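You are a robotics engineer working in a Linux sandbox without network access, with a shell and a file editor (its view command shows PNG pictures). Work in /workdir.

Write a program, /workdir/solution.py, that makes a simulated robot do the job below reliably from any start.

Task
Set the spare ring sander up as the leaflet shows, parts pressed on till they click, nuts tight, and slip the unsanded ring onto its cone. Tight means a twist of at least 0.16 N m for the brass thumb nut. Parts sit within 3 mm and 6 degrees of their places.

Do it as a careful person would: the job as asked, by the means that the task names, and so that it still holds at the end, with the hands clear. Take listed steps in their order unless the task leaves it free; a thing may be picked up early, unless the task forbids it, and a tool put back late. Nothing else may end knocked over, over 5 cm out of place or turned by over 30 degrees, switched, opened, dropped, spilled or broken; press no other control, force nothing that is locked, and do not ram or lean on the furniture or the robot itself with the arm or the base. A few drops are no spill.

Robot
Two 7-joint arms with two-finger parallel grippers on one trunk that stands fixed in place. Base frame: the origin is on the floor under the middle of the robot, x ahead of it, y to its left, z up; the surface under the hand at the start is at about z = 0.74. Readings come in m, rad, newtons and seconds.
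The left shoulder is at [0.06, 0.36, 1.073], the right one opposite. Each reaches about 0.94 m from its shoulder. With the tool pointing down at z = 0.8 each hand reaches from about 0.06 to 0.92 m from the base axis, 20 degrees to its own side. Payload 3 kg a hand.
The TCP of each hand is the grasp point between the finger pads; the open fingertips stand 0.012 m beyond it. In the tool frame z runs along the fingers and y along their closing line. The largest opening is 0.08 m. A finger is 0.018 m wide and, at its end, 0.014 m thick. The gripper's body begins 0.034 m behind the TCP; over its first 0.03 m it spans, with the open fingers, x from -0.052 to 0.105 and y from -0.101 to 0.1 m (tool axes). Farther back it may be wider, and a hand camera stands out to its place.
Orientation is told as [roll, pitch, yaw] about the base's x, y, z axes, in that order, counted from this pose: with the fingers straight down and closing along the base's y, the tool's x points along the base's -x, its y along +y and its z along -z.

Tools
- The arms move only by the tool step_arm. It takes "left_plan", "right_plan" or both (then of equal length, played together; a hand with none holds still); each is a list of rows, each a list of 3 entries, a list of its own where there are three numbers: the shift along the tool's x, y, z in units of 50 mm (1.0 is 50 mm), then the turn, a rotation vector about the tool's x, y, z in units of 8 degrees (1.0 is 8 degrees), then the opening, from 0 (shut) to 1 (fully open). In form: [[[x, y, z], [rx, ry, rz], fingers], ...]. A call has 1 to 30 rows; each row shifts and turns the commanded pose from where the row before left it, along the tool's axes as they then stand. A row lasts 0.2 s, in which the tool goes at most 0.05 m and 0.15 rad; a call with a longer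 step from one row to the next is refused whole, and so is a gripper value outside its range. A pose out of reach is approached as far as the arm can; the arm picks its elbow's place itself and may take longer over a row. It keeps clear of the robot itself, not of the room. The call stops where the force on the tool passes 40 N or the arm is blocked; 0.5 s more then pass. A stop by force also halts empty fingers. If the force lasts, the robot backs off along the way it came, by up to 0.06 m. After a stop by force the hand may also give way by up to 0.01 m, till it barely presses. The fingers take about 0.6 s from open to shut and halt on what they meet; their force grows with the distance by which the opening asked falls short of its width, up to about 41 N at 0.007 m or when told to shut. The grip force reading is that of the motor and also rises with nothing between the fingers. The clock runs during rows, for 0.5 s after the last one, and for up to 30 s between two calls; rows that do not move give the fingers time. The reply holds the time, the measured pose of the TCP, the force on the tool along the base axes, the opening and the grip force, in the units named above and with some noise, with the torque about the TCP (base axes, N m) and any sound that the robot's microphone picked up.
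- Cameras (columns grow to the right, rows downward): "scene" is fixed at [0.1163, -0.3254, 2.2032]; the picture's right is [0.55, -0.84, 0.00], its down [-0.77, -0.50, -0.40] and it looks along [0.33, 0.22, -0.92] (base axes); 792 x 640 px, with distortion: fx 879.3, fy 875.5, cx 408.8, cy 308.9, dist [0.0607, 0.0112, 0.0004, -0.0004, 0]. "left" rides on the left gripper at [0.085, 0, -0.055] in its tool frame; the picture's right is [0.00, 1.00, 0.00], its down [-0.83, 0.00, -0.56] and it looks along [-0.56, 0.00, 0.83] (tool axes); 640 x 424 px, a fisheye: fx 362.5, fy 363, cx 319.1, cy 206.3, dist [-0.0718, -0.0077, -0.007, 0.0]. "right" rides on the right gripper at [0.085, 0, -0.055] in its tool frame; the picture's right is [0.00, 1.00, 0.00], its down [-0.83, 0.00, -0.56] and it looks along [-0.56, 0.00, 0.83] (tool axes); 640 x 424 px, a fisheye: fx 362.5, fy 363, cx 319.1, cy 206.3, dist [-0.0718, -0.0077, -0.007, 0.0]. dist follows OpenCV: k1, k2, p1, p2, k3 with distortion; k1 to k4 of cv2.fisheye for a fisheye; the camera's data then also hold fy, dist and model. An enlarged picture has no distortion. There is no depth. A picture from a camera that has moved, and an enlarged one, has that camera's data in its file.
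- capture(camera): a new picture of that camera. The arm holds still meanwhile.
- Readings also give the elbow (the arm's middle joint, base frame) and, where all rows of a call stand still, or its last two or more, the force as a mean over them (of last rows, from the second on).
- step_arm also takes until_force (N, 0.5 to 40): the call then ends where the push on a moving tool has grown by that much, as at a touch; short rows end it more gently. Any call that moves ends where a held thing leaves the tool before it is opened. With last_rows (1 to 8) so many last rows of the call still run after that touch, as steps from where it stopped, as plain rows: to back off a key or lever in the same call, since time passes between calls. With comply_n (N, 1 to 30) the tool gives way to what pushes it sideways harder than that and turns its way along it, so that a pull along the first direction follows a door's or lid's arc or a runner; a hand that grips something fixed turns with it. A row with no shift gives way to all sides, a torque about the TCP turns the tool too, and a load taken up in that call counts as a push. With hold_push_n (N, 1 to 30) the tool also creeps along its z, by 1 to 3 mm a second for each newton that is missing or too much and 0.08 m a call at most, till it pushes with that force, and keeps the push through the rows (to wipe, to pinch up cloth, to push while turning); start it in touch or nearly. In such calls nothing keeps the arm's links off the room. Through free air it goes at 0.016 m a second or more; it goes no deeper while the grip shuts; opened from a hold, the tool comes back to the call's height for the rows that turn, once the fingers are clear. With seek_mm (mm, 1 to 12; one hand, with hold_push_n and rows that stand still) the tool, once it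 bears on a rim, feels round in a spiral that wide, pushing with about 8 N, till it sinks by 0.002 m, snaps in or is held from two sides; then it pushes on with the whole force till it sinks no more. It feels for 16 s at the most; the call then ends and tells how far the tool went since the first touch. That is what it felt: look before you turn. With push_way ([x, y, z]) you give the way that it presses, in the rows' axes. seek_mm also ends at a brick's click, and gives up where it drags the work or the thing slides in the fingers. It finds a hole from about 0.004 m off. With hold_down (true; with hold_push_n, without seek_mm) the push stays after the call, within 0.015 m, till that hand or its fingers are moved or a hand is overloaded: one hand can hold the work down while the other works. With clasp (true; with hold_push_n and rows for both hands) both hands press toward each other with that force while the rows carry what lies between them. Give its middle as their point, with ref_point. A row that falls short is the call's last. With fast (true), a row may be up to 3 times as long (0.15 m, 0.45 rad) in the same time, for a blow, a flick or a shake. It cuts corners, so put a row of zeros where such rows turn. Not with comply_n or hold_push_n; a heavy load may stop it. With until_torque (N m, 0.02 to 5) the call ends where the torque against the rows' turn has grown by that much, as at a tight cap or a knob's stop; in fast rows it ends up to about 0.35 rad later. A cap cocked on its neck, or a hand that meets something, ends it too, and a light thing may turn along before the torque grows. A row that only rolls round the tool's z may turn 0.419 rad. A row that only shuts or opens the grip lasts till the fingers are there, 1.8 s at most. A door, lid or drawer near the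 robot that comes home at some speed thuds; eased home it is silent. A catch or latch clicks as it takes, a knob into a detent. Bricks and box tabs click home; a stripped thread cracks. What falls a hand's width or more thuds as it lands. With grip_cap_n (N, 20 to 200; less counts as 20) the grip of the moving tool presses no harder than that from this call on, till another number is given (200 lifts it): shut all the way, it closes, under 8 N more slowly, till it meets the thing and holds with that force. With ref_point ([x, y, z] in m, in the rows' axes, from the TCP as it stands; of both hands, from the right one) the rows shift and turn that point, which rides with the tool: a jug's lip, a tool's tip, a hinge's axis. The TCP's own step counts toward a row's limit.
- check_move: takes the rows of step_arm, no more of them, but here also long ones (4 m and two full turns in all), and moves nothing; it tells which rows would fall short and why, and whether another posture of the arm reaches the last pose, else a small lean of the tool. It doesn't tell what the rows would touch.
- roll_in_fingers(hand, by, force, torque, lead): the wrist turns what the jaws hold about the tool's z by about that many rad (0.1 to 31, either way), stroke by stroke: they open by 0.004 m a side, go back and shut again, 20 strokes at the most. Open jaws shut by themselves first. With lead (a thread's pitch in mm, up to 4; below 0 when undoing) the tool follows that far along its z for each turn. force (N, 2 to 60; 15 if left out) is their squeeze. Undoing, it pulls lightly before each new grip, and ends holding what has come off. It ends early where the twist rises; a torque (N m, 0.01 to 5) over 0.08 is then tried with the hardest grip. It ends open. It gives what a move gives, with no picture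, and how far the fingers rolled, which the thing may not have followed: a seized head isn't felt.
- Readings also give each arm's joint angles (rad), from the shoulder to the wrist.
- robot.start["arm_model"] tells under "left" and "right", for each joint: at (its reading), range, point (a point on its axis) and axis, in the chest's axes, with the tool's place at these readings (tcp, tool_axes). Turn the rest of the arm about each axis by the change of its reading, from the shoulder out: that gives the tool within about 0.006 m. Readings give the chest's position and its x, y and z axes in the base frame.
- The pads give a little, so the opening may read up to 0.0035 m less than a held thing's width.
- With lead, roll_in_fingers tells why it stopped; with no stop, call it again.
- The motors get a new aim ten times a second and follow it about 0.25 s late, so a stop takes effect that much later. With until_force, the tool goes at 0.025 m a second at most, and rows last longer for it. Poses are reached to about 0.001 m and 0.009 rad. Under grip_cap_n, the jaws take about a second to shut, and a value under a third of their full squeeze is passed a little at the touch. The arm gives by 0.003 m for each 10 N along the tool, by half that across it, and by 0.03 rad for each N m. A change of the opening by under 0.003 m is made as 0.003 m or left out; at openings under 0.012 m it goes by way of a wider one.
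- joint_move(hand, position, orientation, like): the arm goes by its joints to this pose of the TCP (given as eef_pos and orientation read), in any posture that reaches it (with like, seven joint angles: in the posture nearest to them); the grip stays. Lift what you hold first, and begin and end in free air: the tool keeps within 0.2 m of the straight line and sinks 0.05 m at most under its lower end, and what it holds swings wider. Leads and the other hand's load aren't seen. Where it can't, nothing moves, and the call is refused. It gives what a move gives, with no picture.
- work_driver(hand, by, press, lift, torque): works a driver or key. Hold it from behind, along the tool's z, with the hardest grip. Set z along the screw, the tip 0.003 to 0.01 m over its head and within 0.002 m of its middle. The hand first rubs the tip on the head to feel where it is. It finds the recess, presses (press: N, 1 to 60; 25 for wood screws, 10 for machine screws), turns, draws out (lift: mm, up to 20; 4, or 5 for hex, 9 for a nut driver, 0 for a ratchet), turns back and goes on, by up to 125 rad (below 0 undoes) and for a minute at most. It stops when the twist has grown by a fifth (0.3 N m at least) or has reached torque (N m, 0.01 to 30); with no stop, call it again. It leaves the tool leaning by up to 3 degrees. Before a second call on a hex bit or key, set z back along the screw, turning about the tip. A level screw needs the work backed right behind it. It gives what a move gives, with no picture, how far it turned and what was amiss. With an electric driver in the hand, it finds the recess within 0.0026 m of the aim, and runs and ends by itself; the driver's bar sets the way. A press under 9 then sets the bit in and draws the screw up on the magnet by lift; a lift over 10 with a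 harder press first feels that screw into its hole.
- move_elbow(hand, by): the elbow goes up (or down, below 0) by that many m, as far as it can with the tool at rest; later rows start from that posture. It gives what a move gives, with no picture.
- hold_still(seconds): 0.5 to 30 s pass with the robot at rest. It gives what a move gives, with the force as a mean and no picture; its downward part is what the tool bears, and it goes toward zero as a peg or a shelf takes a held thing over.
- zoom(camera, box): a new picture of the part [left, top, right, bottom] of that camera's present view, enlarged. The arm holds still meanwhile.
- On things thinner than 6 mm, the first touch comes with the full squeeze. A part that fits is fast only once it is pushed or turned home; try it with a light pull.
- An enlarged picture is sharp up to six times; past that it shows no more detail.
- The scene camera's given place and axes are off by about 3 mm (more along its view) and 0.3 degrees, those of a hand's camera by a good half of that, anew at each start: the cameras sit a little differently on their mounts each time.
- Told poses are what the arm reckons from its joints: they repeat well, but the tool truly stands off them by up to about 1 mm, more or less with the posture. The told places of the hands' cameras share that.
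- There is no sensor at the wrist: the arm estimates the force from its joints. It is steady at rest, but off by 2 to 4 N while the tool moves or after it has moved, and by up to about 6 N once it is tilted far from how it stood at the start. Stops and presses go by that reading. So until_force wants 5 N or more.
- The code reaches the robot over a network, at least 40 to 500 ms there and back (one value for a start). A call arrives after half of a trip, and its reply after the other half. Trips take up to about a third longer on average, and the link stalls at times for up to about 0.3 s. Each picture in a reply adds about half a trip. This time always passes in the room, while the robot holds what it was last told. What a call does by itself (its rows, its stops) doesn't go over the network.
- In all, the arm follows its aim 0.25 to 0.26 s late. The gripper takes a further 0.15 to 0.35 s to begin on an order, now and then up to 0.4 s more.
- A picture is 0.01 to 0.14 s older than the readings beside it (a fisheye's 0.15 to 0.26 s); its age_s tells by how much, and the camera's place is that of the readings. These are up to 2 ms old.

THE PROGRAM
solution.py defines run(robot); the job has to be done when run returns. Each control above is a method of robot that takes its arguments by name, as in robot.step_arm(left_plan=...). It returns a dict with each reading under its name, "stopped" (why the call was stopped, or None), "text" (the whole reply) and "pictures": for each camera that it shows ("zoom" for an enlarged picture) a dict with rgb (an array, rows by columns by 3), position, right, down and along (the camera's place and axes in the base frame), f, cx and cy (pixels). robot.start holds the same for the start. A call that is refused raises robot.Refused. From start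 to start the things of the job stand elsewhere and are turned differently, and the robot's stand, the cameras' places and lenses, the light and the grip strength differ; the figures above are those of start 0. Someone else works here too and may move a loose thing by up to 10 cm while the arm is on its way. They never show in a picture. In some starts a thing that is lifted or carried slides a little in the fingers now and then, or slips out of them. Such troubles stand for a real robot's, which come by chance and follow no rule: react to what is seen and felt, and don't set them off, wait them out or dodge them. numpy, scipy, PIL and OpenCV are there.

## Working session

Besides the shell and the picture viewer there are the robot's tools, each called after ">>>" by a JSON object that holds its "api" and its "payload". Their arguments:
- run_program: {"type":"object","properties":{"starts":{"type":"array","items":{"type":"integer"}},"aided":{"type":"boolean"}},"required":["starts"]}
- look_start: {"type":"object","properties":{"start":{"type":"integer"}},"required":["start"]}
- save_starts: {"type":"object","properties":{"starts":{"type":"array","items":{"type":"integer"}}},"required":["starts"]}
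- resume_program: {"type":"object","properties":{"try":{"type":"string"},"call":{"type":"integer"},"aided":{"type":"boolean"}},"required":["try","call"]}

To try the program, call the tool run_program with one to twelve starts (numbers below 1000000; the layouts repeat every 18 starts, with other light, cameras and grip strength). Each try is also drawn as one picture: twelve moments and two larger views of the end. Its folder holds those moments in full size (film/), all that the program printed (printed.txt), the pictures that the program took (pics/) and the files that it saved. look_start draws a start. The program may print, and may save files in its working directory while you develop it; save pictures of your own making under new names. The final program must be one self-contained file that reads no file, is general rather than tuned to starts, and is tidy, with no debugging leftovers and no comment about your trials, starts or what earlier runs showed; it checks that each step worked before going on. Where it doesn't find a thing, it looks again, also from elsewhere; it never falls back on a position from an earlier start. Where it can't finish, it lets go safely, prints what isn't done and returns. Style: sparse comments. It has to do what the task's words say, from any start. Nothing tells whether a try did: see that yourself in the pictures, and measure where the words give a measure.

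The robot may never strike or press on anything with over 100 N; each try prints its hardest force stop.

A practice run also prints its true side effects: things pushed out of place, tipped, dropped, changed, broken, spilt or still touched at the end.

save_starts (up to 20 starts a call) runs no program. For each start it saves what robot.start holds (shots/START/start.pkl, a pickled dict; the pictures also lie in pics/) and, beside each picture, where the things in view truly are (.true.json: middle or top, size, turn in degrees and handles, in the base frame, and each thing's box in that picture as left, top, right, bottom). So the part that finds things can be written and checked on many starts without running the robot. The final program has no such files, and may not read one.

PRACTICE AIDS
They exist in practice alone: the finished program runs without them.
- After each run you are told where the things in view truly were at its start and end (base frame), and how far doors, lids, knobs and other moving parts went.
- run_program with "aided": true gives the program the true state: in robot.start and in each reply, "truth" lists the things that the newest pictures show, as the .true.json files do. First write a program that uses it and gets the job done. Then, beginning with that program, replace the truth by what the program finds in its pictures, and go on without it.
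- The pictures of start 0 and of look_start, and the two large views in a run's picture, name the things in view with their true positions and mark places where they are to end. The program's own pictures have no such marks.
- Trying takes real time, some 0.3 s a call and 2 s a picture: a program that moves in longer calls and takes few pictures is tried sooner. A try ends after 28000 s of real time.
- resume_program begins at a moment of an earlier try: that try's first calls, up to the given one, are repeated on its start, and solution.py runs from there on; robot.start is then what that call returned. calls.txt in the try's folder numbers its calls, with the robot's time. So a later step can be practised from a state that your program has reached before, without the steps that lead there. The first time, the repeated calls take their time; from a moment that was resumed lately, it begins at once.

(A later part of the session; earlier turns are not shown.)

```bash
cd /workdir/dev && ls && cat tool.py build.py sec.py tr.py show.py t19.py t21.py
```

```text
a.py
build.py
e1.py
e2.py
e3.py
e4.py
e5.py
e6.py
e7.py
e8.py
lib0.py
meas.py
mock.py
mont.py
pp.sh
sec.py
show.py
sol.py
t1.py
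t10.py
t11.py
t12.py
t13.py
t14.py
t15.py
t16.py
t17.py
t18.py
t19.py
t2.py
t20.py
t21.py
t22.py
t3.py
t4.py
t5.py
t6.py
t7.py
t8.py
t9.py
tool.py
tr.py
x1.py
import sys, json, glob, os, time, pickle
import numpy as np, cv2
np.set_printoptions(precision=2, suppress=True, linewidth=170)
def build(parts='abcdefghz'):
    return ''.join(open(f).read() for f in sorted(glob.glob('/workdir/src/?_*.py')) if os.path.basename(f)[0] in parts)
open('/workdir/dev/sol.py','w').write(build())
sys.path.insert(0,'/workdir/dev')
from sol import *
def load(path, eye=None):
    if '*' in path: path=sorted(glob.glob(path))[0][:-4]
    d=json.load(open(path+'.json')); d['rgb']=cv2.imread(path+'.png')[:,:,::-1].copy()
    p=Picture(d); p.name=path.split('/')[-1]
    if eye is not None: p.frame=p.told@nudge(np.array(eye))
    return p
def draw(p, solids, im=None, col=(0,255,0), step=0.0008, hide=True):
    im=np.clip(p.rgb,0,255).astype(np.uint8).copy() if im is None else im
    for sh,T in solids:
        pts,_=Sight(p,sh,None,[s for s in solids if s[0] is not sh] if hide else [],step).edges(T,p.frame)
        for u in p.pixels(apply(T,pts)): im[int(round(u[1])),int(round(u[0]))]=col
    return im
def sheet(ims, cols, out='/tmp/m.png', scale=1):
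    ims=[cv2.resize(i,None,fx=scale,fy=scale,interpolation=cv2.INTER_AREA) if scale!=1 else i for i in ims]
    h=max(i.shape[0] for i in ims)+3; w=max(i.shape[1] for i in ims)+3
    W=np.zeros((h*((len(ims)+cols-1)//cols),w*cols,3),np.uint8)
    for k,i in enumerate(ims): W[k//cols*h:k//cols*h+i.shape[0],k%cols*w:k%cols*w+i.shape[1]]=i
    cv2.imwrite(out,W[:,:,::-1])
def crop(p,im,c,r,size=480):
    u=p.pixels(np.array([c]))[0]; k=r*p.focal[0]/length(c-p.frame[:3,3])
    M=np.array([[size/2/k,0,size/2-u[0]*size/2/k],[0,size/2/k,size/2-u[1]*size/2/k]])
    return cv2.warpAffine(im,M,(size,size),flags=cv2.INTER_LINEAR)
EYE4=[0.0005,-0.0023,0.0007,0.0047,-0.0014,-0.0005]
def p4(n): return load(f'/workdir/runs/004_start0/pics/{n:03d}_zoom', EYE4 if n<56 else None)
def refine(make, dims, dsig, groups, iters=8, slacks=(0.6,0.4,0.3,0.2,0.15,0.12,0.1,0.1), step=1e-3):
    """groups: list of dict(sigma, sights=lambda dims->[Sight]); shared dims"""
    dims=np.array(dims,float); d0=dims.copy(); dsig=np.array(dsig,float); nd=len(dims)
    for g in groups:
        g['sigma']=np.array(g['sigma'],float)
        if 'x' not in g: g['x'],g['q']=fit(g['sights'](dims),g['sigma'])
    for it in range(iters):
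        sl=slacks[min(it,len(slacks)-1)]*MM
        n=nd+sum(len(g['x']) for g in groups); H=np.zeros((n,n)); b=np.zeros(n); o=nd; res=[]
        for g in groups:
            m=len(g['x']); idx=np.r_[np.arange(nd),o+np.arange(m)]
            pert=[g['sights'](dims+1e-4*np.eye(nd)[k]) if dsig[k]>0 else None for k in range(nd)]
            for j,s in enumerate(g['sights'](dims)):
                J,off,st,px=s.measure(g['x'],g['sigma']*0.01)
                if len(J)==0: continue
                fr,cam=s.place(g['x']); eye=(inverse(fr)@cam)[:3,3]
                def E(shapes):
                    f=[sh.edges(eye,s.step) for sh in shapes if sh.seen]
                    return [np.vstack(e) for e in zip(*f)]
                P,Tn=E(s.shapes); pr=lambda P: s.picture.project(apply(inverse(cam)@fr,P))
                at=pr(P[s.keep]); al=unit(pr((P+1e-4*Tn)[s.keep])-at); ac=al[:,::-1]*(1,-1)
                Jd=np.zeros((len(J),nd))
                for k in range(nd):
                    if pert[k] is None: continue
                    P2=E(pert[k][j].shapes)[0]
                    if len(P2)==len(P): Jd[:,k]=np.clip(((pr(P2[s.keep])-at)*ac).sum(1)*px/1e-4,-0.004,0.004)
                sk=np.maximum(sl,px)[:,None]
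                tr=st/(1+(off/sk)**2)**2; pick=tr.argmax(1); r=off[np.arange(len(J)),pick]; w=tr.max(1)/(0.3*MM)**2
                A=np.c_[Jd,J]; H[np.ix_(idx,idx)]+=A.T*w@A; b[idx]+=A.T@(w*r); res.append((st*(np.abs(off)<np.maximum(0.2*MM,1.2*px)[:,None])).max(1))
            o+=m
        sg=np.maximum(np.r_[dsig,np.concatenate([g['sigma'] for g in groups])],1e-9); cur=np.r_[dims-d0,np.concatenate([g['x'] for g in groups])]
        d=np.linalg.solve(H+np.diag(sg**-2.),b-cur/sg**2); dims=dims+d[:nd]; o=nd
        for g in groups: g['x']=g['x']+d[o:o+len(g['x'])]; o+=len(g['x'])
    print('dims',np.round(dims,2).tolist(),'met',np.concatenate(res).mean().round(3))
    return dims
def solid_groups(make, items, sigma, hiders=()):
    gs=[]
    for ps,T in items:
        def sights(d,ps=ps,T=T):
            ab=pose(T[:3,3]); rest=inverse(ab)@T
            return [Sight(p,make(d),(lambda x,p=p:(ab@nudge(x)@rest,p.frame)),hiders,1e-3) for p in ps]
        gs.append(dict(sigma=np.array(sigma)*np.repeat([MM,DEG],3),sights=sights,ps=ps))
    return gs
def show_groups(gs,dims,size=400,k=1.1,r=None,c=None):
    ims=[]
    for g in gs:
        for s in g['sights'](dims):
            T,cam=s.place(g['x']); p=s.picture; old=p.frame; p.frame=cam
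            im=np.clip(p.rgb,0,255).astype(np.uint8).copy(); s.step=0.0006
            for u in p.pixels(apply(T,s.edges(T,cam)[0])): im[int(round(u[1])),int(round(u[0]))]=(0,255,0)
            ims.append(im if size is None else crop(p,im,T[:3,3] if c is None else apply(T,np.array([c]))[0],r or s.shapes[0].size*k,size)); p.frame=old
    return ims
def survey(n):
    d=f'/workdir/runs/010_start{n}/pics/'
    return [load(f[:-4]) for s in ('left','right') for f in sorted(glob.glob(d+f'*_{s}.png'))[1:3]]
def truths(n):
    return json.load(open(f'/workdir/shots/{n%18}/pics/000_scene.true.json'))['things']
FS=[(.737,.05),(.737,-.25),(.787,.1),(.787,-.05),(.787,-.05),(.737,0),(.787,.05),(.737,.05),(.787,.05),(.737,.05),(.787,0),(.787,.1),(.787,0),(.737,-.05),(.737,0),(.737,0),(.737,-.05),(.737,-.05)]
def Fof(n): return pose((*FS[n%18],.74))
def rectify(p,F,z,xr=(-.45,.35),yr=(-.7,.9),res=.002):
    xs=np.arange(xr[1],xr[0],-res); ys=np.arange(yr[1],yr[0],-res)
    G=np.stack(np.broadcast_arrays(xs[:,None]+F[0,3],ys[None]+F[1,3],z),-1)
    u=p.pixels(G.reshape(-1,3)).reshape(*G.shape[:2],2); im=p.colours(u); im[~p.holds(u)]=0
    im=im.clip(0,255).astype(np.uint8)
    for k,x in enumerate(xs):
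        if abs(x/.1-round(x/.1))<res/.21: im[k,::6]=(255,255,0) if abs(x)<.01 else (0,255,255)
    for k,y in enumerate(ys):
        if abs(y/.1-round(y/.1))<res/.21: im[::6,k]=(255,255,0) if abs(y)<.01 else (0,255,255)
    return im
"""build.py [final] [NAME=value ...] -> solution.py"""
import glob, sys, re
s=''.join(open(f).read() for f in sorted(glob.glob('/workdir/src/?_*.py')))
if 'final' in sys.argv:
    out=[]; lines=s.split('\n')
    for k,l in enumerate(lines):
        if l.endswith('#DEV'): continue
        if k and lines[k-1].endswith(':  #DEV') and lines[k-1].lstrip().startswith('if not KEEP_ON'): l=l[4:]
        out.append(l)
    s='\n'.join(out).rstrip('\n')+'\n'
else:
    s+=''.join(a+'\n' for a in sys.argv[1:] if '=' in a)
compile(s,'solution.py','exec'); open('/workdir/solution.py','w').write(s); print(len(s.split('\n')),'lines')
"""sec.py RUNPREFIX 'part name' starts... : the log while that part was mounted"""
import sys,re,glob
pre,name,*ns=sys.argv[1:]
for n in ns:
    print('-----',n); on=False; last=None
    for l in open(f'/workdir/runs/{pre}_start{n}/log.txt'):
        m=re.match(r'\d+ == (?:carry|mount) (.*?)( left| right|$)',l)
        if m: on=m.group(1)==name
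        if on:
            l=l.rstrip().replace('approach left','ap').replace(' share','').replace('true-est','T').replace(' moved',' m').replace('0.00','0').replace('fit '+name,'fit')
            l=re.sub(r'(\d\.\d)\d(?=[\] ])',lambda m:m.group(1),l) if not l.split()[1]=='fit' else re.sub(r'(?<=[\[ ])(-?\d+\.\d)\d(?=\]| -?[\d.]+[\] ])',r'\1',l)
            print(l[:150])
"""tr.py run name starts: true and estimated place relative to the seat for the fits near it"""
from show import *
pre,name,*ns=sys.argv[1:]
for n in ns:
    run=f'{pre}_start{n}'; out=[]
    seats=[(Fof(int(n))@s.frame)[:3,3] for s in SEATS if s.kind.name==name]
    for f in fits(run):
        if f['name']==name and f['true']:
            t=np.array(f['true']); s=min(seats,key=lambda s:length(s-t))
            if length(t-s)<float(os.environ.get('R',.012)): out.append(f"{f['pics'][0]}{'H' if f['sigma'][1]==.2 else ''}:"+','.join(f'{x:.0f}' for x in (t-s)/MM))
    print(n,' '.join(out))
"""show.py run pic[:k] ... -> overlay of logged fits"""
from tool import *
import sol
def fits(run): return [json.loads(l) for l in open(f'/workdir/runs/{run}/fits.jsonl')]
def shapes_of(name): return next((k.shapes for k in NAMES if k.name==name),None) or getattr(sol,name)
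def picture(run,f,j=0):
    n=f['pics'][j]; path=pic_path(run,n)
    p=load(path); p.frame=np.array(f['cams'][j]); p.hand=p.told@inverse(CAMERA); h=[np.array(x) for x in f['hiders'][j]]
    p.hiders=[(s,T) for (s,_),T in zip(hand_solids(np.eye(4),0),h)]; p.number=n
    return p
def pic_path(run,n):
    nums=[int(l.split()[1]) for l in open(f'/workdir/runs/{run}/calls.log') if l.split()[2:3]==['picture']]
    files=sorted(glob.glob(f'/workdir/runs/{run}/pics/*.png'),key=lambda f:int(os.path.basename(f).split('_')[0]))[3:]
    return files[nums.index(n)][:-4]
if __name__=='__main__':
    ims=[]; size=int(os.environ.get('S',640))
    for a in sys.argv[1:]:
        if '_start' in a: run=a; F=fits(run); continue
        n,*k=a.split(':'); fs=[f for f in F if int(n) in f['pics']]; f=fs[int(k[0])] if k else max(fs,key=lambda f:f['share'])
        p=picture(run,f,f['pics'].index(int(n))); im=draw(p,[(shapes_of(f['name']),np.array(f['frame']))],step=float(os.environ.get('STEP',.0008)))
        if size!=640: im=cv2.resize(im,(size,size*im.shape[0]//im.shape[1]),interpolation=cv2.INTER_AREA)
        ims.append(im)
    sheet(ims,int(os.environ.get('C',2)))
"""truth-constrained refinement of part dims"""
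from t18 import *
F0=Fof(0)
def q4(n): return load(f'/workdir/runs/004_start0/pics/{n:03d}_zoom', EL if n<56 else ER)
def pocket(k): 
    T=F0@SEATS[k].pocket; return T
def logged(runs,name,inhand=None,minshare=.45):
    out=[]
    for run in runs:
        seen=set()
        for f in sorted(fits(run),key=lambda f:-f['share']):
            if f['name']==name and f['true'] and f['pics'][0] not in seen and f['share']>minshare and (inhand is None or inhand==(f['sigma'][1]==.2)):
                seen.add(f['pics'][0]); T=np.array(f['frame']); T[:3,3]=f['true']; out.append(([picture(run,f)],T))
    return out
R11=('011_start0','011_start7','011_start10')
if __name__=='__main__':
    for name,k,nums,d0 in (('flange',4,[23,33],[17,6.3,10,.6,.8]),('flange',7,[28,35,40],[17,6.3,10,.6,.8]),('emery drum',5,[21,33],[27,6.3,20,.6,.8]),('felt wheel',6,[25,35],[24,6.3,14,.6,.8]),('locking collar',8,[30,37,42],[13.3,6.3,14,.6,.8]),('clamp ring',12,[70,73],[14,11.34,8.85,.55,.5]),('unsanded ring',13,[70,75],[11,9.57,11.95,.32,.33])):
        make=lambda d:[tube(*d)]
        items=[([q4(n)],pocket(k)) for n in nums]
        gs=solid_groups(make,items,(1.5,1.5,.4,1,1,1),[(RACK,F0)])
        print(name,end=' '); d=refine(make,d0,[.5,.3,.3,.3,.3],gs); print([ (g['x'][:3]*1000).round(1).tolist()+[round(g['q'],2)] for g in gs])
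    for name,d0 in (('flange',[17,6.3,10,.6,.8]),('emery drum',[27,6.3,20,.6,.8])):
      for inhand in (True,False):
        items=logged(R11,name,inhand,.6)[:10]
        gs=solid_groups(make,items,(.7,.7,.4,1,1,1))
        print(name,inhand,len(items),end=' '); d=refine(make,d0,[.5,.3,.3,.3,.3],gs); print([ (g['x'][:3]*1000).round(1).tolist() for g in gs])
from t19 import *
ims=[]
def taper(d): return [Shape([(d[0],-67.5,-0.5),(d[1],-67.5,-0.5),(d[1],-45),(d[1],d[2],2),(d[3],d[4]),(0,d[4]),(0,-43),(d[0],-43)])]
def cone(d): return [Shape([(d[0],-55),(d[1],-55),(d[2],d[3]),(d[4],d[3]),(d[4],d[5]),(d[6],d[5]),(d[7],d[8]),(0,d[8]),(0,52),(1.6,52)])]
for name,k,nums,mk,d0,ds in (('taper',10,[65],taper,[8,10.84,-37.8,1.43,67.5],[.3,.5,1,.3,.5]),('cone',11,[68],cone,[11.36,13,11.9,-42.4,13.9,-37,11.4,3.06,55],[.3,.4,.4,.5,.4,.5,.4,.3,.5])):
    items=[([q4(n)],pocket(k)) for n in nums]
    gs=solid_groups(mk,items,(1.5,1.5,.4,1.5,1,1),[(RACK,F0)])
    print(name,end=' '); d=refine(mk,d0,ds,gs); print([ (g['x']*1000).round(1).tolist()+[round(g['q'],2)] for g in gs])
    ims+=show_groups(gs,d,None)
sheet(ims,2,scale=1.15)
```

```bash
cd /workdir/runs && ls && for n in 1 17; do echo "---- $n"; cut -c1-220 013_start$n/log.txt | head -60; cat 013_start$n/printed.txt | head; done
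```

```text
002_start15
003_start0
004_start0
005_start0
006_start0
007_start15
007_start5
007_start7
008_start11
008_start5
008_start7
009_start11
009_start5
009_start7
010_start18
010_start19
010_start20
010_start21
010_start22
010_start23
010_start24
010_start25
010_start26
010_start27
010_start28
010_start29
011_start0
011_start10
011_start7
012_start0
012_start7
013_start0
013_start1
013_start12
013_start13
013_start16
013_start17
013_start2
013_start3
013_start4
013_start5
013_start6
013_start7
---- 1
10 eye left [0.30 0.70 -0.10 -0.20 -1.60 1.80] 0.39
15 off [-0.93 16.3 -0.73] 0.37
21 eye left [0.20 0.20 0.50 0.10 -0.80 1.70] 0.43
36 eye right [1.30 1.20 4.80 2.80 -0.80 -1.40] 0.97
36 fit MOTOR [10 19 29] share 0.49 moved [21.2 3.89 0.30] [0.00 0.00 -0.30] at [736.2 -251.1 740.3] -0.30
36 fit MOTOR [10 19 29] share 0.49 moved [0.10 0.01 0.19] [0.00 0.00 -0.02] at [736.3 -251.1 740.5] -0.32
36 fit LEAFLET_RIM [10 19 29] share 0.54 moved [-2.87 -4.63 0.00] [0.00 0.00 -1.06] at [850.5 -544.7 740.5] -1.06
36 fit LEAFLET_RIM [10 19 29] share 0.54 moved [-0.03 0.01 0.00] [0.00 0.00 -0.01] at [850.4 -544.7 740.5] -1.07
48 fit TOP [31 33] share 0.52 moved [0.43 0.29 -1.44] [0.00 0.00 0.15] at [736.8 -250.8 739.0] -0.17
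48 == find dust pan
48 spots None [[0.61 [724.8 -621.8]]]
53 local [[0.60 [729.8 -634.8]]]
53 fit dust pan [36] share 0.94 moved [3.80 0.08 -0.07] [0.00 0.00 4.10] true-est [0.44 -0.26 1.03]
53 == find capacitor
53 spots None [[0.65 [865.8 200.2]] [0.65 [865.8 200.2]] [0.64 [868.8 200.2]]]
66 local [[0.66 [864.8 202.2]] [0.66 [864.8 202.2]] [0.63 [867.8 202.2]]]
66 fit capacitor [40] share 0.77 moved [1.38 -1.31 0.00] [0.00 0.00 -6.32] true-est [0.85 3.13 0.95]
66 fit capacitor [40] share 0.77 moved [1.38 -1.31 0.00] [0.00 0.00 -6.32] true-est [0.85 3.13 0.95]
66 fit capacitor [40] share 0.74 moved [-4.58 -2.11 -0.99] [0.00 0.00 -6.36] true-est [3.82 3.93 -1.05]
66 fit capacitor [40] share 0.74 moved [-4.58 -2.11 -0.99] [0.00 0.00 -6.36] true-est [3.82 3.93 -1.05]
66 fit capacitor [40] share 0.56 moved [0.38 -4.55 -0.10] [0.00 0.00 -6.35] true-est [1.85 6.37 -5.94]
66 fit capacitor [40] share 0.56 moved [-2.01 0.93 -0.17] [0.00 0.00 -6.43] true-est [4.25 0.89 -5.87]
66 == find capacitor cover
66 spots None [[0.51 [838.8 -87.8]] [0.51 [838.8 -87.8]] [0.48 [835.8 -87.8]]]
72 local [[0.51 [828.8 -82.8]] [0.51 [828.8 -82.8]] [0.48 [828.8 -82.8]]]
72 fit capacitor cover [43] share 0.34 moved [0.48 1.09 0.14] [0.00 0.00 -6.01] true-est [0.76 -2.27 0.82]
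72 fit capacitor cover [43] share 0.41 moved [-0.27 -0.82 0.17] [0.00 0.00 -5.95] true-est [1.50 -0.36 0.79]
72 fit capacitor cover [43] share 0.24 moved [3.25 -5.39 0.19] [0.00 0.00 -5.94] true-est [-2.01 4.22 -1.63]
72 fit capacitor cover [43] share 0.29 moved [-0.94 -4.10 0.01] [0.00 0.00 -5.92] true-est [2.18 2.92 -1.45]
90 local []
94 spots [0.10 0.15] [[0.46 [835.8 -84.8]] [0.46 [835.8 -84.8]] [0.44 [832.8 -87.8]]]
98 spots [0.10 0.40] [[0.44 [832.8 -87.8]] [0.44 [832.8 -87.8]] [0.42 [832.8 -87.8]]]
102 spots [-0.10 0.40] [[0.44 [832.8 -87.8]] [0.44 [832.8 -87.8]] [0.43 [832.8 -87.8]]]
107 spots [-0.30 0.25] [[0.44 [832.8 -87.8]] [0.44 [832.8 -87.8]] [0.43 [832.8 -87.8]]]
113 off [-0.47 24.4 42.7] 0.11
113 spots [-0.30 -0.05] [[0.44 [832.8 -87.8]] [0.44 [832.8 -87.8]] [0.43 [832.8 -87.8]]]
116 off [0.57 324.7 42.8] 0.18
116 spots [-0.30 -0.35] [[0.44 [832.8 -87.8]] [0.44 [832.8 -87.8]] [0.43 [832.8 -87.8]]]
124 spots [-0.05 -0.50] [[0.44 [832.8 -87.8]] [0.44 [832.8 -87.8]] [0.43 [832.8 -87.8]]]
129 spots [-0.05 -0.22] [[0.44 [832.8 -87.8]] [0.44 [832.8 -87.8]] [0.43 [832.8 -87.8]]]
135 spots [0.16 -0.05] [[0.45 [832.8 -87.8]] [0.45 [832.8 -87.8]] [0.43 [832.8 -87.8]]]
143 spots [-0.08 0.15] [[0.47 [835.8 -84.8]] [0.47 [835.8 -84.8]] [0.45 [835.8 -84.8]]]
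Stopped: it was not found
Not done: capacitor, capacitor cover, thumb nut, thumb nut, flange, emery drum, felt wheel, flange, locking collar, dust pan, steel taper, sandpaper cone, clamp ring, unsanded ring
---- 17
10 eye left [0.40 1.10 -2.00 0.90 0.80 2.50] 0.94
14 off [-1.31 16.3 -0.96] 0.04
26 eye right [-0.60 0.30 1.00 -0.40 0.80 0.70] 0.97
26 fit MOTOR [10 12 22] share 0.56 moved [-13.4 -0.95 0.09] [0.00 0.00 0.09] at [736.6 -50.9 740.1] 0.09
26 fit MOTOR [10 12 22] share 0.57 moved [-0.19 0.04 0.13] [0.00 0.00 0.02] at [736.4 -50.9 740.2] 0.11
26 fit LEAFLET_RIM [10 12 22] share 0.63 moved [1.79 -3.86 0.00] [0.00 0.00 0.38] at [822.2 -460.8 740.2] 6.38
26 fit LEAFLET_RIM [10 12 22] share 0.63 moved [0.02 -0.01 0.00] [0.00 0.00 0.01] at [822.2 -460.8 740.2] 6.39
36 fit TOP [24 26] share 0.63 moved [-0.24 1.52 0.03] [0.00 0.00 -0.16] at [736.2 -49.4 740.3] -0.05
36 == find dust pan
36 spots None [[0.68 [694.2 -408.4]]]
40 local [[0.46 [696.2 -406.4]]]
40 fit dust pan [29] share 0.93 moved [-1.16 2.41 -0.97] [0.00 0.00 -2.20] true-est [0.96 -1.02 0.71]
40 == find capacitor
40 spots None [[0.32 [961.2 -312.4]] [0.32 [961.2 -312.4]] [0.31 [958.2 -306.4]]]
46 local []
Stopped: no free way for the hand
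Not done: capacitor, capacitor cover, thumb nut, thumb nut, flange, emery drum, felt wheel, flange, locking collar, dust pan, steel taper, sandpaper cone, clamp ring, unsanded ring
```

```bash
cd /workdir/dev && python sec.py 013 "capacitor cover" 0 2 3 4 5 6 16
```

```text
----- 0
200 == carry capacitor cover left -119/-5 > -90/-5 True 0.08
208 fit [87] 0.53 m [0.5 0.3 -0.0] [0 0 0.0] T [-0.3 -0.1 -0.9]
212 ap -0.0 side [-0.3 -0.3 -0.0] of 10 F [1.1 0.5 0.6] False
214 gripped 47.0 for 46.8
220 fit [93] 0.36 m [2.2 0.1 -0.9] [0.0 0.7 -0.5] T [0.0 -2.5 -0.8]
220 fit [93] 0.45 m [0.2 0.2 -0.5] [-0.7 -2.5 1.1] T [0.0 -0 -1.0]
226 ap 0.1 side [0.3 -0.0 -0] of 8 F [1.7 -1.2 0.3] False
230 ap 15.8 side [0.7 -0.7 0] of 10 F [1.1 0.7 0.3] True
232 ap 15.6 side [0.1 0 0] of 10 F [-0.1 1.0 1.0] True
238 STOPPED stopped in row 3 (left hand): it sank and bears again, or is held from two sides; the commanded pose is now the measured one
238 felt 1.0 [-1.0 0.6 1.0]
238 fit [99] 0.43 m [-0.2 0.1 -2.0] [-0.5 -4.9 -0.2] T [0.1 -1.0 -2.4]
238 in 2.6 clicks 0
242 fit [102] 0.34 m [-1.0 0.8 1.4] [0.3 -0.1 0.4] T [-0.2 -0.7 -3.5]
245 fit [104] 0.63 m [-2.0 0.4 -1.1] [-0.5 -0.8 0.9] T [-1.3 -1.0 -0.9]
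245 proud 1.9 fast False
----- 2
----- 3
276 == carry capacitor cover left -142/-30 > -90/-30 True 1.34
288 fit [120] 0.55 m [0.9 0.5 0.2] [0 0 -0.0] T [-0.1 -1.4 -0.4]
291 ap 0.6 side [-0.3 0.0 -0] of 10 F [0 1.1 2.2] False
293 gripped 47.1 for 46.8
295 STOPPED stopped in row 4 (left hand): the held thing left the tool; the commanded pose is now the measured one
295 TROUBLE capacitor cover the left arm was stopped: stopped in row 4 (left hand): the held thing left the tool; the commanded pose is now the measur
297 TROUBLE capacitor cover it slipped out of the fingers
297 == find capacitor cover
300 local [[0.3 [581.4 524.3]] [0.3 [581.4 524.3]] [0.2 [581.4 524.3]]]
300 fit [128] 0.31 m [10.3 -9.3 -0.3] [0 0 -0.1] T [50.3 -135.0 -0.5]
300 fit [128] 0.23 m [8.4 5.9 -0.1] [0 0 -0.0] T [52.2 -150.3 -0.7]
300 fit [128] 0.19 m [7.9 5.8 0.1] [0 0 0.0] T [52.7 -150.1 -3.4]
300 fit [128] 0.34 m [6.0 5.6 -0.2] [0 0 -0.1] T [54.6 -149.9 -3.1]
300 spots None []
306 off [-0.8 -0.6 1.2] 0.30
306 spots [0.1 0.1] [[0.5 [1014.6 -201.5]] [0.5 [1014.6 -201.5]] [0.4 [1017.6 -207.5]]]
312 off [0.6 1.0 2.1] 0.32
318 off [1.8 -0.7 -0.3] 0.28
318 local []
324 off [0.9 0.6 -1.6] 0.39
324 local [[0.4 [644.6 382.5]] [0.4 [644.6 382.5]] [0.4 [644.6 379.5]]]
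324 fit [136] 0.51 m [-3.1 -3.0 -0.0] [0 0 -4.1] T [0.5 0.4 -0.8]
324 fit [136] 0.24 m [-4.1 -6.8 0.1] [0 0 -4.1] T [1.5 4.3 -1.0]
324 fit [136] 0.36 m [-1.5 -1.2 0.0] [0 0 -4.1] T [-1.0 1.7 -3.4]
324 fit [136] 0.29 m [1.3 -4.5 0.0] [0 0 -4.1] T [-3.9 5.0 -3.3]
324 == carry capacitor cover left -139/-30 > -90/-30 True 1.34
341 fit [140] 0.58 m [0.5 0.7 -0.9] [0 0 -0.1] T [-0.0 -0.3 0.0]
345 ap -0.2 side [0.6 -0.8 -0.0] of 10 F [1.2 -3.2 2.3] False
346 gripped 47.1 for 46.8
354 fit [146] 0.29 m [-1.1 -0.0 0.4] [-0.1 0.1 0.0] T [0.0 0.6 0.1]
354 fit [146] 0.58 m [-1.9 0.0 -2.5] [0.0 -5.2 0.0] T [0.1 0.3 -3.7]
359 ap 0.9 side [-0.1 0.1 -0] of 8 F [0.2 -1.0 0.1] False
364 ap 6.7 side [0.9 0.8 0] of 10 F [-0.4 1.2 8.5] False
369 STOPPED stopped in row 3 (left hand): it sank and bears again, or is held from two sides; the commanded pose is now the measured one
369 felt 2.3 [-1.2 0.9 2.3]
369 fit [151] 0.75 m [1.3 0.0 1.7] [0.1 0.7 0.4] T [-0.0 -0.9 0.0]
369 in -0.1 clicks 0
372 fit [154] 0.76 m [-0.5 0.2 0.6] [-0.3 -0.0 0.3] T [-0.5 -0.0 -0.2]
372 proud -0.7 fast False
----- 4
229 == carry capacitor cover left -33/-30 > -90/-30 True 2.16
236 off [-1.5 1.4 1.0] 0.39
244 fit TOP [98 100] 0.68 m [0.5 0.8 -1.0] [0 0 -0.0] at [788.0 -48.3 739.5] -0.17
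248 fit [102] 0.57 m [-1.2 0.6 -1.5] [0 0 0.0] T [0.4 -1.6 0.6]
252 ap 0.0 side [0.8 -0.1 -0.0] of 10 F [0.6 -0.2 1.5] False
253 gripped 47.0 for 46.8
260 fit [108] 0.28 m [0.1 0.0 -1.1] [0.5 -0.2 0.6] T [-0.1 -1.4 -0.3]
260 fit [108] 0.30 m [-0.3 0.0 -0.1] [0.4 -0.8 0.0] T [-0.1 -0.4 0.2]
260 TROUBLE capacitor cover it is not seen in the fingers
267 fit [110] 0.30 m [0.2 -0.0 -1.7] [-0.1 -0.6 -0.1] T [-0.7 -0.6 -0.6]
267 fit [110] 0.31 m [0.1 -0.0 -2.5] [-0.0 -1.6 -0.1] T [-1.0 -0.7 -1.5]
272 ap -0.0 side [0.0 -0.2 -0] of 6 F [0.7 0.4 0.5] False
275 == carry capacitor cover right -180/-5 > 90/-5 True 0.52
287 off [-1.2 1.1 1.8] 0.32
289 fit TOP [117 119] 0.61 m [0.3 -0.5 -0.9] [0 0 0.2] at [787.7 -49.7 739.6] 0.18
294 fit [121] 0.59 m [1.4 -0.6 -0.1] [0 0 -0.1] T [-0.8 -0.5 -0.4]
297 ap 0.3 side [0.2 0.8 -0.0] of 10 F [0.6 -1.1 -0.3] False
299 gripped 47.0 for 46.8
306 fit [127] 0.54 m [0.1 0.0 1.1] [0.0 0.4 0.0] T [-0.7 0.1 -0.1]
311 ap 0.2 side [0.1 -0 -0] of 8 F [-0.2 0.4 -1.7] False
316 ap 2.8 side [0.7 0.1 0] of 10 F [-1.3 0.6 3.2] False
316 fit [131] 0.71 m [0.4 0.1 0.6] [-0.0 0.1 0.0] T [-0.3 0.9 -0.0]
316 in 1.0 clicks 0
321 fit [134] 0.58 m [-0.0 -0.1 0.3] [0.0 0 0.0] T [-0.3 0.6 -1.0]
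321 proud 0.4 fast False
----- 5
----- 6
316 == carry capacitor cover left -16/-30 > -90/-30 True 1.70
327 fit TOP [113 115] 0.70 m [-0.2 1.6 -0.4] [0 0 0] at [787.0 50.6 739.1] -0
333 fit [117] 0.57 m [-1.3 0.7 -0.9] [0 0 -0.1] T [0.0 0.7 0.7]
337 ap 0.1 side [-0.0 0.1 0] of 10 F [2.3 -0.3 -0.1] False
340 gripped 47.0 for 46.8
341 TROUBLE capacitor cover no free way for the hand
347 fit [123] 0.30 m [-2.1 0.0 -1.3] [0.0 -2.4 0.5] T [-0.2 0.9 -1.2]
347 fit [123] 0.28 m [-1.4 -0.0 -2.2] [-0.0 -1.9 -0.0] T [-0.2 -0.1 -1.5]
352 ap 0.4 side [0.1 -0.5 0.0] of 6 F [0.9 -0.6 0.2] False
356 == carry capacitor cover left -90/-15 > -90/-15 True 0.24
358 fit [129] 0.64 m [0.0 0.3 0.2] [0 0 -0.1] T [0.4 -0.7 0.2]
363 ap -0.0 side [0.0 -0.2 0] of 10 F [0.1 0.4 -1.4] False
365 gripped 47.0 for 46.8
372 fit [135] 0.50 m [-0.1 -0.0 -0.0] [0.2 0.3 0.1] T [0.0 0.1 0.4]
378 ap -0.1 side [-0.3 0.2 -0] of 8 F [0.3 -0.8 -0.7] False
384 ap 2.3 side [0.0 -0.2 0] of 10 F [1.1 -1.2 3.8] False
384 fit [139] 0.56 m [-0.2 0.0 0.2] [0 -0.1 0.1] T [-0.1 -0.1 0.1]
384 in 0.9 clicks 0
389 fit [142] 0.64 m [-0.2 -0.0 -0.5] [-0.2 -0.2 -0.0] T [-0.2 -0.5 0.4]
389 proud 0.0 fast False
----- 16
190 == carry capacitor cover left 45/-10 > -90/-10 True 0.09
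197 fit TOP [86 88] 0.65 m [0.3 -0.5 0.8] [0 0 0.1] at [736.8 -50.2 740.4] -0.01
203 fit [90] 0.60 m [-0.1 -0.5 0.0] [0 0 -0.1] T [0.5 1.1 -0.4]
207 ap -0.1 side [0.5 0.2 -0.0] of 10 F [-0.8 0.1 -0.6] False
209 gripped 47.0 for 46.8
214 HEARD [heard: thud]
214 STOPPED stopped in row 12 (left hand): the held thing left the tool; the commanded pose is now the measured one
214 TROUBLE capacitor cover it slipped out of the fingers
214 == find capacitor cover
217 local [[0.6 [808.5 256.7]] [0.6 [808.5 256.7]] [0.6 [805.5 256.7]]]
217 fit [98] 0.36 m [-3.3 -0.8 0.1] [0 0 3.7] T [0.8 2.1 -2.0]
217 fit [98] 0.36 m [-1.0 1.7 -0.0] [0 0 3.6] T [-1.4 -0.4 -1.9]
217 fit [98] 0.54 m [0.7 0.3 0.6] [0 0 3.7] T [-0.2 0.9 -0.1]
217 fit [98] 0.36 m [0.2 0.5 0.2] [0 0 3.7] T [0.2 0.7 0.2]
217 == carry capacitor cover left -41/-0 > -90/-0 True 0
224 fit [100] 0.59 m [-0.4 0.3 0.7] [0 0 -0.1] T [0.1 0.5 -0.9]
228 ap 0.1 side [0.5 -0.3 -0] of 10 F [-1.4 -1.0 0.7] False
229 gripped 47.0 for 46.8
235 fit [106] 0.54 m [0.0 -0.1 1.0] [-0.3 0.4 0.1] T [-0.5 0.4 0.0]
240 ap 0.3 side [0.8 -0.3 0] of 8 F [-0.3 -0.8 -0.6] False
245 ap 1.7 side [0.8 -0.0 0] of 10 F [0 -1.0 2.7] False
245 fit [110] 0.45 m [-0.7 -0.0 0.6] [0.1 -0.5 0.1] T [-0.5 1.0 0.3]
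245 in -0.9 clicks 0
249 fit [113] 0.57 m [0.9 -0.3 0.5] [-0.2 1.2 0.0] T [-0.0 0.3 0]
249 proud 0.4 fast False
```

```bash
cd /workdir/dev && rm -f /tmp/m.png && python show.py 013_start1 43 40 013_start4 108 013_start6 123 && grep -n -A12 "== find capacitor" ../runs/013_start17/log.txt | cut -c1-200; tail -12 ../runs/013_start17/calls.log | cut -c1-200; grep -n "TROUBLE\|== \|HEARD" ../runs/013_start5/log.txt | cut -c1-160 | head -70
```

```text
13:40 == find capacitor
14-40 spots None [[0.32 [961.2 -312.4]] [0.32 [961.2 -312.4]] [0.31 [958.2 -306.4]]]
15-46 local []
36 off [0.07 -0.52 -0.23] 0.12
36 26 picture
40 27 r [701.2 -414.1 868.7] -60/17 F [1.80 1.00 1.20] op 79.9 q [0.06 0.64 -0.23 1.66 0.42 1.08 0.66] room 1.26 elbow [-4.95 -31.0 2.80] W 88 [right joints allow a turn about the tool's z of: [1.571,
40 off [-0.06 -0.60 -0.08] 0.23
40 28 picture
40 29 picture
46 30 r [871.9 -365.5 982.0] -150/50 F [0.70 1.30 0.50] op 79.9 q [0.05 0.70 -0.09 1.47 1.26 0.47 1.60] room 0.38 elbow [-1.88 -11.4 -3.04] W 105 [right joints allow a turn about the tool's z of: [0.3
46 off [0.20 -0.62 -0.03] 0.18
46 31 picture
53 32 r [329.1 -560.1 1120.0] -0/-0 F [1.40 0.50 -1.60] op 79.9 q [-0.13 -0.79 -0.42 2.58 -0.30 1.31 -0.35] room 1.74 elbow [58.5 97.9 17.0] W 116 [right joints allow a turn about the tool's z of: [3.
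53 off [-0.87 -0.05 0.03] 0.32
54 33 l [330.2 560.4 1120.5] -0/0 F [-0.30 -1.00 0.90] op 79.9 q [-0.04 -0.81 -0.48 2.57 -0.36 1.33 -0.30] room 1.74 elbow [64.7 -116.4 23.1] W 119 [left joints allow a turn about the tool's z of: [4.
9:37 == find dust pan
13:43 == find capacitor
22:52 == find capacitor cover
57:131 == find thumb nut
63:140 == find thumb nut
69:146 == carry capacitor left -154/-0 > -0/-0 False 0.50
75:196 == carry capacitor left -90/50 > 180/-30 False 2.65
81:221 == carry capacitor left 90/5 > -90/5 True 0.02
84:237 == carry capacitor left 90/5 > -90/5 True 0.02
97:272 == press left 0/0
99:290 HEARD [heard: snap]
103:292 TROUBLE capacitor cover no grip will do
104:292 == carry thumb nut left -0/-0 > -150/-0 True 0.00
117:334 == tighten left 0
127:505 == carry thumb nut left -0/-0 > -150/-0 True 0.00
138:539 == tighten left 0
150:780 == carry flange left -89/-10/15 > -90/-10 True 1.19
162:818 == carry emery drum left -90/-15 > -90/-15 True 0.21
174:843 == carry felt wheel left -90/5 > -90/5 True 0.48
187:886 == carry flange left -90/0 > -90/0 True 0.94
198:914 == carry locking collar left -90/0 > -90/0 True 0.79
216:955 TROUBLE locking collar it is not seen in the fingers
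220:968 == carry locking collar left 30/-0 > -90/0 True 0.43
229:994 HEARD [heard: snap]
233:997 == carry dust pan right 126/-0 > 90/-0 True 0.50
248:1036 == carry steel taper right 90/-15 > 90/-15 True 1.42
251:1049 == carry steel taper right 90/-5 > 90/-5 True 0.98
265:1086 TROUBLE steel taper it is not on its seat
266:1086 == find steel taper
270:1088 TROUBLE steel taper no grip will do
271:1088 == carry sandpaper cone right 90/5 > 90/5 True 0.40
273:1097 == carry sandpaper cone right 90/5 > 90/5 True 0.37
279:1108 TROUBLE sandpaper cone it is not seen in the fingers
283:1120 == carry sandpaper cone right 30/-6 > 90/0 True 0.03
289:1131 TROUBLE sandpaper cone it is not seen in the fingers
293:1142 == carry sandpaper cone right 30/-6 > 90/0 True 0.03
299:1153 TROUBLE sandpaper cone it is not seen in the fingers
303:1164 == carry clamp ring right 90/10 > 90/10 True 0.38
305:1168 == carry clamp ring right 89/10 > 90/10 True 0.39
319:1215 TROUBLE clamp ring it is not on its seat
320:1215 == find clamp ring
333:1292 TROUBLE clamp ring it was not found
334:1292 == carry unsanded ring right 90/0 > 90/0 True 1.24
336:1300 == carry unsanded ring right 91/-10 > 90/-10 True 1.03
342:1312 TROUBLE unsanded ring it is not seen in the fingers
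346:1326 == carry unsanded ring right -60/0 > 90/0 True 0.00
352:1339 TROUBLE unsanded ring it is not seen in the fingers
356:1353 == carry unsanded ring right -60/-0 > 90/0 True 0.00
362:1367 TROUBLE unsanded ring it is not seen in the fingers
```

View /tmp/m.png

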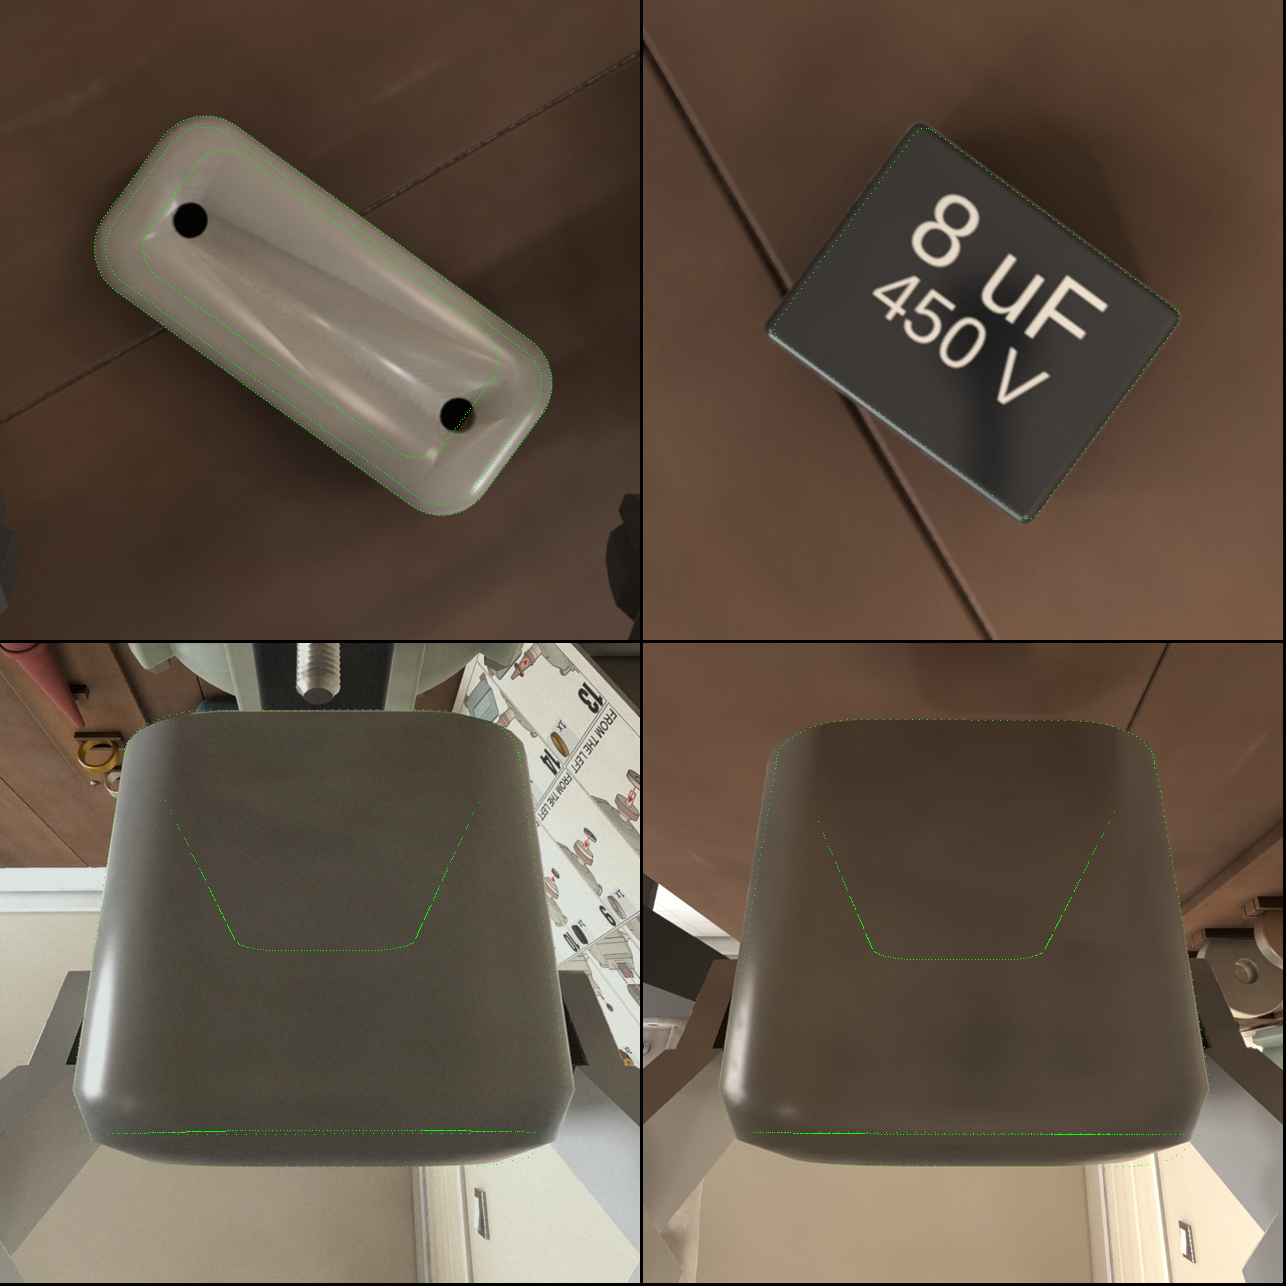

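```bash
cd /workdir/runs && sed -n 1,68p 013_start5/log.txt | cut -c1-170
```

```text
10 eye left [-1.50 -0.90 1.40 1.50 0.40 1.30] 0.98
14 off [-1.13 15.9 -1.01] 0.04
27 eye right [-0.70 -1.30 0.90 0.80 0.20 0.30] 0.45
27 fit MOTOR [10 12 22] share 0.57 moved [22.1 -0.64 0.11] [0.00 0.00 -0.23] at [737.1 -0.64 740.1] -0.23
27 fit MOTOR [10 12 22] share 0.58 moved [0.02 -0.05 0.07] [0.00 0.00 0.01] at [737.1 -0.69 740.2] -0.22
27 fit LEAFLET_RIM [10 12 22] share 0.56 moved [-1.42 -22.2 0.00] [0.00 0.00 0.71] at [822.7 -326.9 740.2] -2.29
27 fit LEAFLET_RIM [10 12 22] share 0.56 moved [-0.00 -0.02 0.00] [0.00 0.00 0.01] at [822.7 -326.9 740.2] -2.28
37 fit TOP [24 26] share 0.46 moved [1.98 1.01 1.52] [0.00 0.00 0.24] at [739.1 0.32 741.7] 0.02
37 == find dust pan
37 spots None [[0.63 [622.1 -511.7]]]
43 local [[0.47 [621.1 -515.7]]]
43 fit dust pan [29] share 0.88 moved [7.57 1.27 -0.34] [0.00 0.00 -8.74] true-est [-2.65 -1.59 -1.35]
43 == find capacitor
43 spots None [[0.69 [772.1 436.3]] [0.69 [772.1 436.3]] [0.68 [769.1 433.3]]]
52 local [[0.42 [774.1 435.3]] [0.42 [774.1 435.3]] [0.38 [777.1 438.3]]]
52 fit capacitor [33] share 0.59 moved [-1.19 0.49 -1.20] [0.00 0.00 -4.04] true-est [0.10 0.19 -0.49]
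52 fit capacitor [33] share 0.56 moved [-1.02 0.11 -1.16] [0.00 0.00 -3.96] true-est [-0.06 0.57 -0.53]
52 fit capacitor [33] share 0.46 moved [-6.26 -2.56 0.11] [0.00 0.00 -3.91] true-est [2.17 0.23 -8.80]
52 fit capacitor [33] share 0.45 moved [-5.66 -2.28 -0.01] [0.00 0.00 -3.90] true-est [1.58 -0.05 -8.68]
52 fit capacitor [33] share 0.45 moved [-0.31 1.05 0.28] [0.00 0.00 -3.76] true-est [-0.78 2.63 -4.97]
52 fit capacitor [33] share 0.45 moved [-0.31 1.05 0.28] [0.00 0.00 -3.76] true-est [-0.78 2.63 -4.97]
52 == find capacitor cover
52 spots None [[0.52 [793.1 271.3]] [0.52 [793.1 271.3]] [0.50 [790.1 271.3]]]
57 local [[0.39 [795.1 276.3]] [0.39 [795.1 276.3]] [0.38 [795.1 276.3]]]
57 fit capacitor cover [36] share 0.45 moved [-4.52 -2.08 -0.22] [0.00 0.00 0.22] true-est [-0.56 0.75 -1.47]
57 fit capacitor cover [36] share 0.33 moved [-7.73 -2.57 0.29] [0.00 0.00 0.66] true-est [2.64 1.24 -1.98]
57 fit capacitor cover [36] share 0.31 moved [-6.12 -0.00 -0.05] [0.00 0.00 0.20] true-est [1.04 -1.32 -4.05]
57 fit capacitor cover [36] share 0.44 moved [-6.58 -0.88 -0.08] [0.00 0.00 0.29] true-est [1.49 -0.44 -4.02]
64 local [[0.57 [960.1 546.3]] [0.57 [960.1 546.3]] [0.55 [960.1 549.3]]]
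64 fit capacitor cover [39] share 0.25 moved [-0.44 4.74 0.02] [0.00 0.00 0.07] true-est [-169.6 -276.1 -4.11]
64 fit capacitor cover [39] share 0.30 moved [0.93 3.74 0.02] [0.00 0.00 0.07] true-est [-171.0 -275.1 -4.11]
64 fit capacitor cover [39] share 0.39 moved [5.76 4.63 0.04] [0.00 0.00 0.07] true-est [-175.8 -279.0 -1.73]
64 fit capacitor cover [39] share 0.24 moved [-2.20 -7.06 -0.06] [0.00 0.00 0.06] true-est [-167.9 -267.3 -1.64]
70 local [[0.53 [936.1 -35.7]] [0.53 [936.1 -35.7]] [0.52 [939.1 -38.7]]]
70 fit capacitor cover [42] share 0.29 moved [7.55 15.5 -0.08] [0.00 0.00 -2.49] true-est [-153.6 295.2 -4.02]
70 fit capacitor cover [42] share 0.25 moved [-6.07 16.1 -0.13] [0.00 0.00 -2.38] true-est [-140.0 294.6 -3.96]
70 fit capacitor cover [42] share 0.19 moved [-7.11 13.2 -0.11] [0.00 0.00 -2.39] true-est [-142.0 300.5 -1.59]
70 fit capacitor cover [42] share 0.23 moved [2.26 14.0 -0.06] [0.00 0.00 -2.39] true-est [-151.3 299.7 -1.64]
76 spots [0.10 0.15] [[0.43 [793.1 274.3]] [0.43 [793.1 274.3]] [0.43 [796.1 274.3]]]
80 spots [0.10 0.40] [[0.45 [793.1 274.3]] [0.45 [793.1 274.3]] [0.44 [796.1 277.3]]]
84 local [[0.47 [933.1 546.3]] [0.47 [933.1 546.3]] [0.46 [933.1 546.3]]]
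84 fit capacitor cover [49] share 0.37 moved [3.73 7.43 0.03] [0.00 0.00 0.02] true-est [-146.8 -278.8 -1.72]
84 fit capacitor cover [49] share 0.25 moved [-5.73 -1.92 -0.00] [0.00 0.00 0.04] true-est [-137.4 -269.4 -1.69]
84 fit capacitor cover [49] share 0.22 moved [17.0 4.52 0.10] [0.00 0.00 0.05] true-est [-160.1 -275.8 -4.19]
84 fit capacitor cover [49] share 0.33 moved [3.50 3.52 0.03] [0.00 0.00 -0.00] true-est [-146.6 -274.8 -4.13]
88 spots [-0.10 0.40] [[0.44 [796.1 274.3]] [0.44 [796.1 274.3]] [0.44 [793.1 274.3]]]
93 spots [-0.30 0.25] [[0.44 [796.1 274.3]] [0.44 [796.1 274.3]] [0.43 [793.1 274.3]]]
98 spots [-0.30 -0.05] [[0.44 [796.1 274.3]] [0.44 [796.1 274.3]] [0.43 [793.1 274.3]]]
103 spots [-0.30 -0.35] [[0.44 [796.1 274.3]] [0.44 [796.1 274.3]] [0.43 [793.1 274.3]]]
115 spots [-0.05 -0.50] [[0.44 [796.1 274.3]] [0.44 [796.1 274.3]] [0.43 [793.1 274.3]]]
121 spots [-0.05 -0.22] [[0.44 [796.1 274.3]] [0.44 [796.1 274.3]] [0.43 [793.1 274.3]]]
131 local [[0.27 [885.1 -71.7]] [0.27 [885.1 -71.7]] [0.27 [885.1 -71.7]]]
131 fit capacitor cover [65] share 0.42 moved [5.98 -1.58 -0.01] [0.00 0.00 14.7] true-est [-101.1 348.3 -4.09]
131 fit capacitor cover [65] share 0.64 moved [5.78 -4.06 0.01] [0.00 0.00 14.7] true-est [-100.9 350.7 -4.11]
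131 fit capacitor cover [65] share 0.35 moved [3.20 -3.84 -0.05] [0.00 0.00 14.7] true-est [-98.3 350.5 -1.65]
131 fit capacitor cover [65] share 0.33 moved [4.19 -3.91 0.03] [0.00 0.00 14.7] true-est [-99.3 350.6 -1.72]
131 == find thumb nut
131 spots None [[0.77 [694.1 331.3]] [0.77 [694.1 331.3]] [0.73 [694.1 331.3]]]
140 local [[0.78 [696.1 327.3]] [0.78 [696.1 327.3]] [0.77 [693.1 327.3]]]
140 fit thumb nut [68] share 0.89 moved [-2.00 -1.40 1.73] [0.00 0.00 -0.00] true-est [-1.08 3.08 -3.42]
140 fit thumb nut [68] share 0.61 moved [0.15 -0.37 -0.38] [0.00 0.00 -0.00] true-est [-3.24 2.05 -1.31]
140 fit thumb nut [68] share 0.40 moved [-0.51 2.11 -0.02] [0.00 0.00 -7.79] true-est [0.43 -0.43 -5.44]
140 == find thumb nut
140 spots None [[0.73 [634.1 274.3]] [0.73 [634.1 274.3]] [0.70 [634.1 274.3]]]
146 local [[0.80 [636.1 273.3]] [0.80 [636.1 273.3]] [0.79 [636.1 273.3]]]
146 fit thumb nut [71] share 0.89 moved [0.12 -1.15 1.17] [0.00 0.00 -0.00] true-est [-2.21 2.83 -2.86]
146 fit thumb nut [71] share 0.67 moved [0.05 -1.25 -0.44] [0.00 0.00 0.00] true-est [-2.14 2.93 -1.25]
146 fit thumb nut [71] share 0.42 moved [-0.14 -4.48 -0.03] [0.00 0.00 -3.96] true-est [-1.95 6.15 -5.44]
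```

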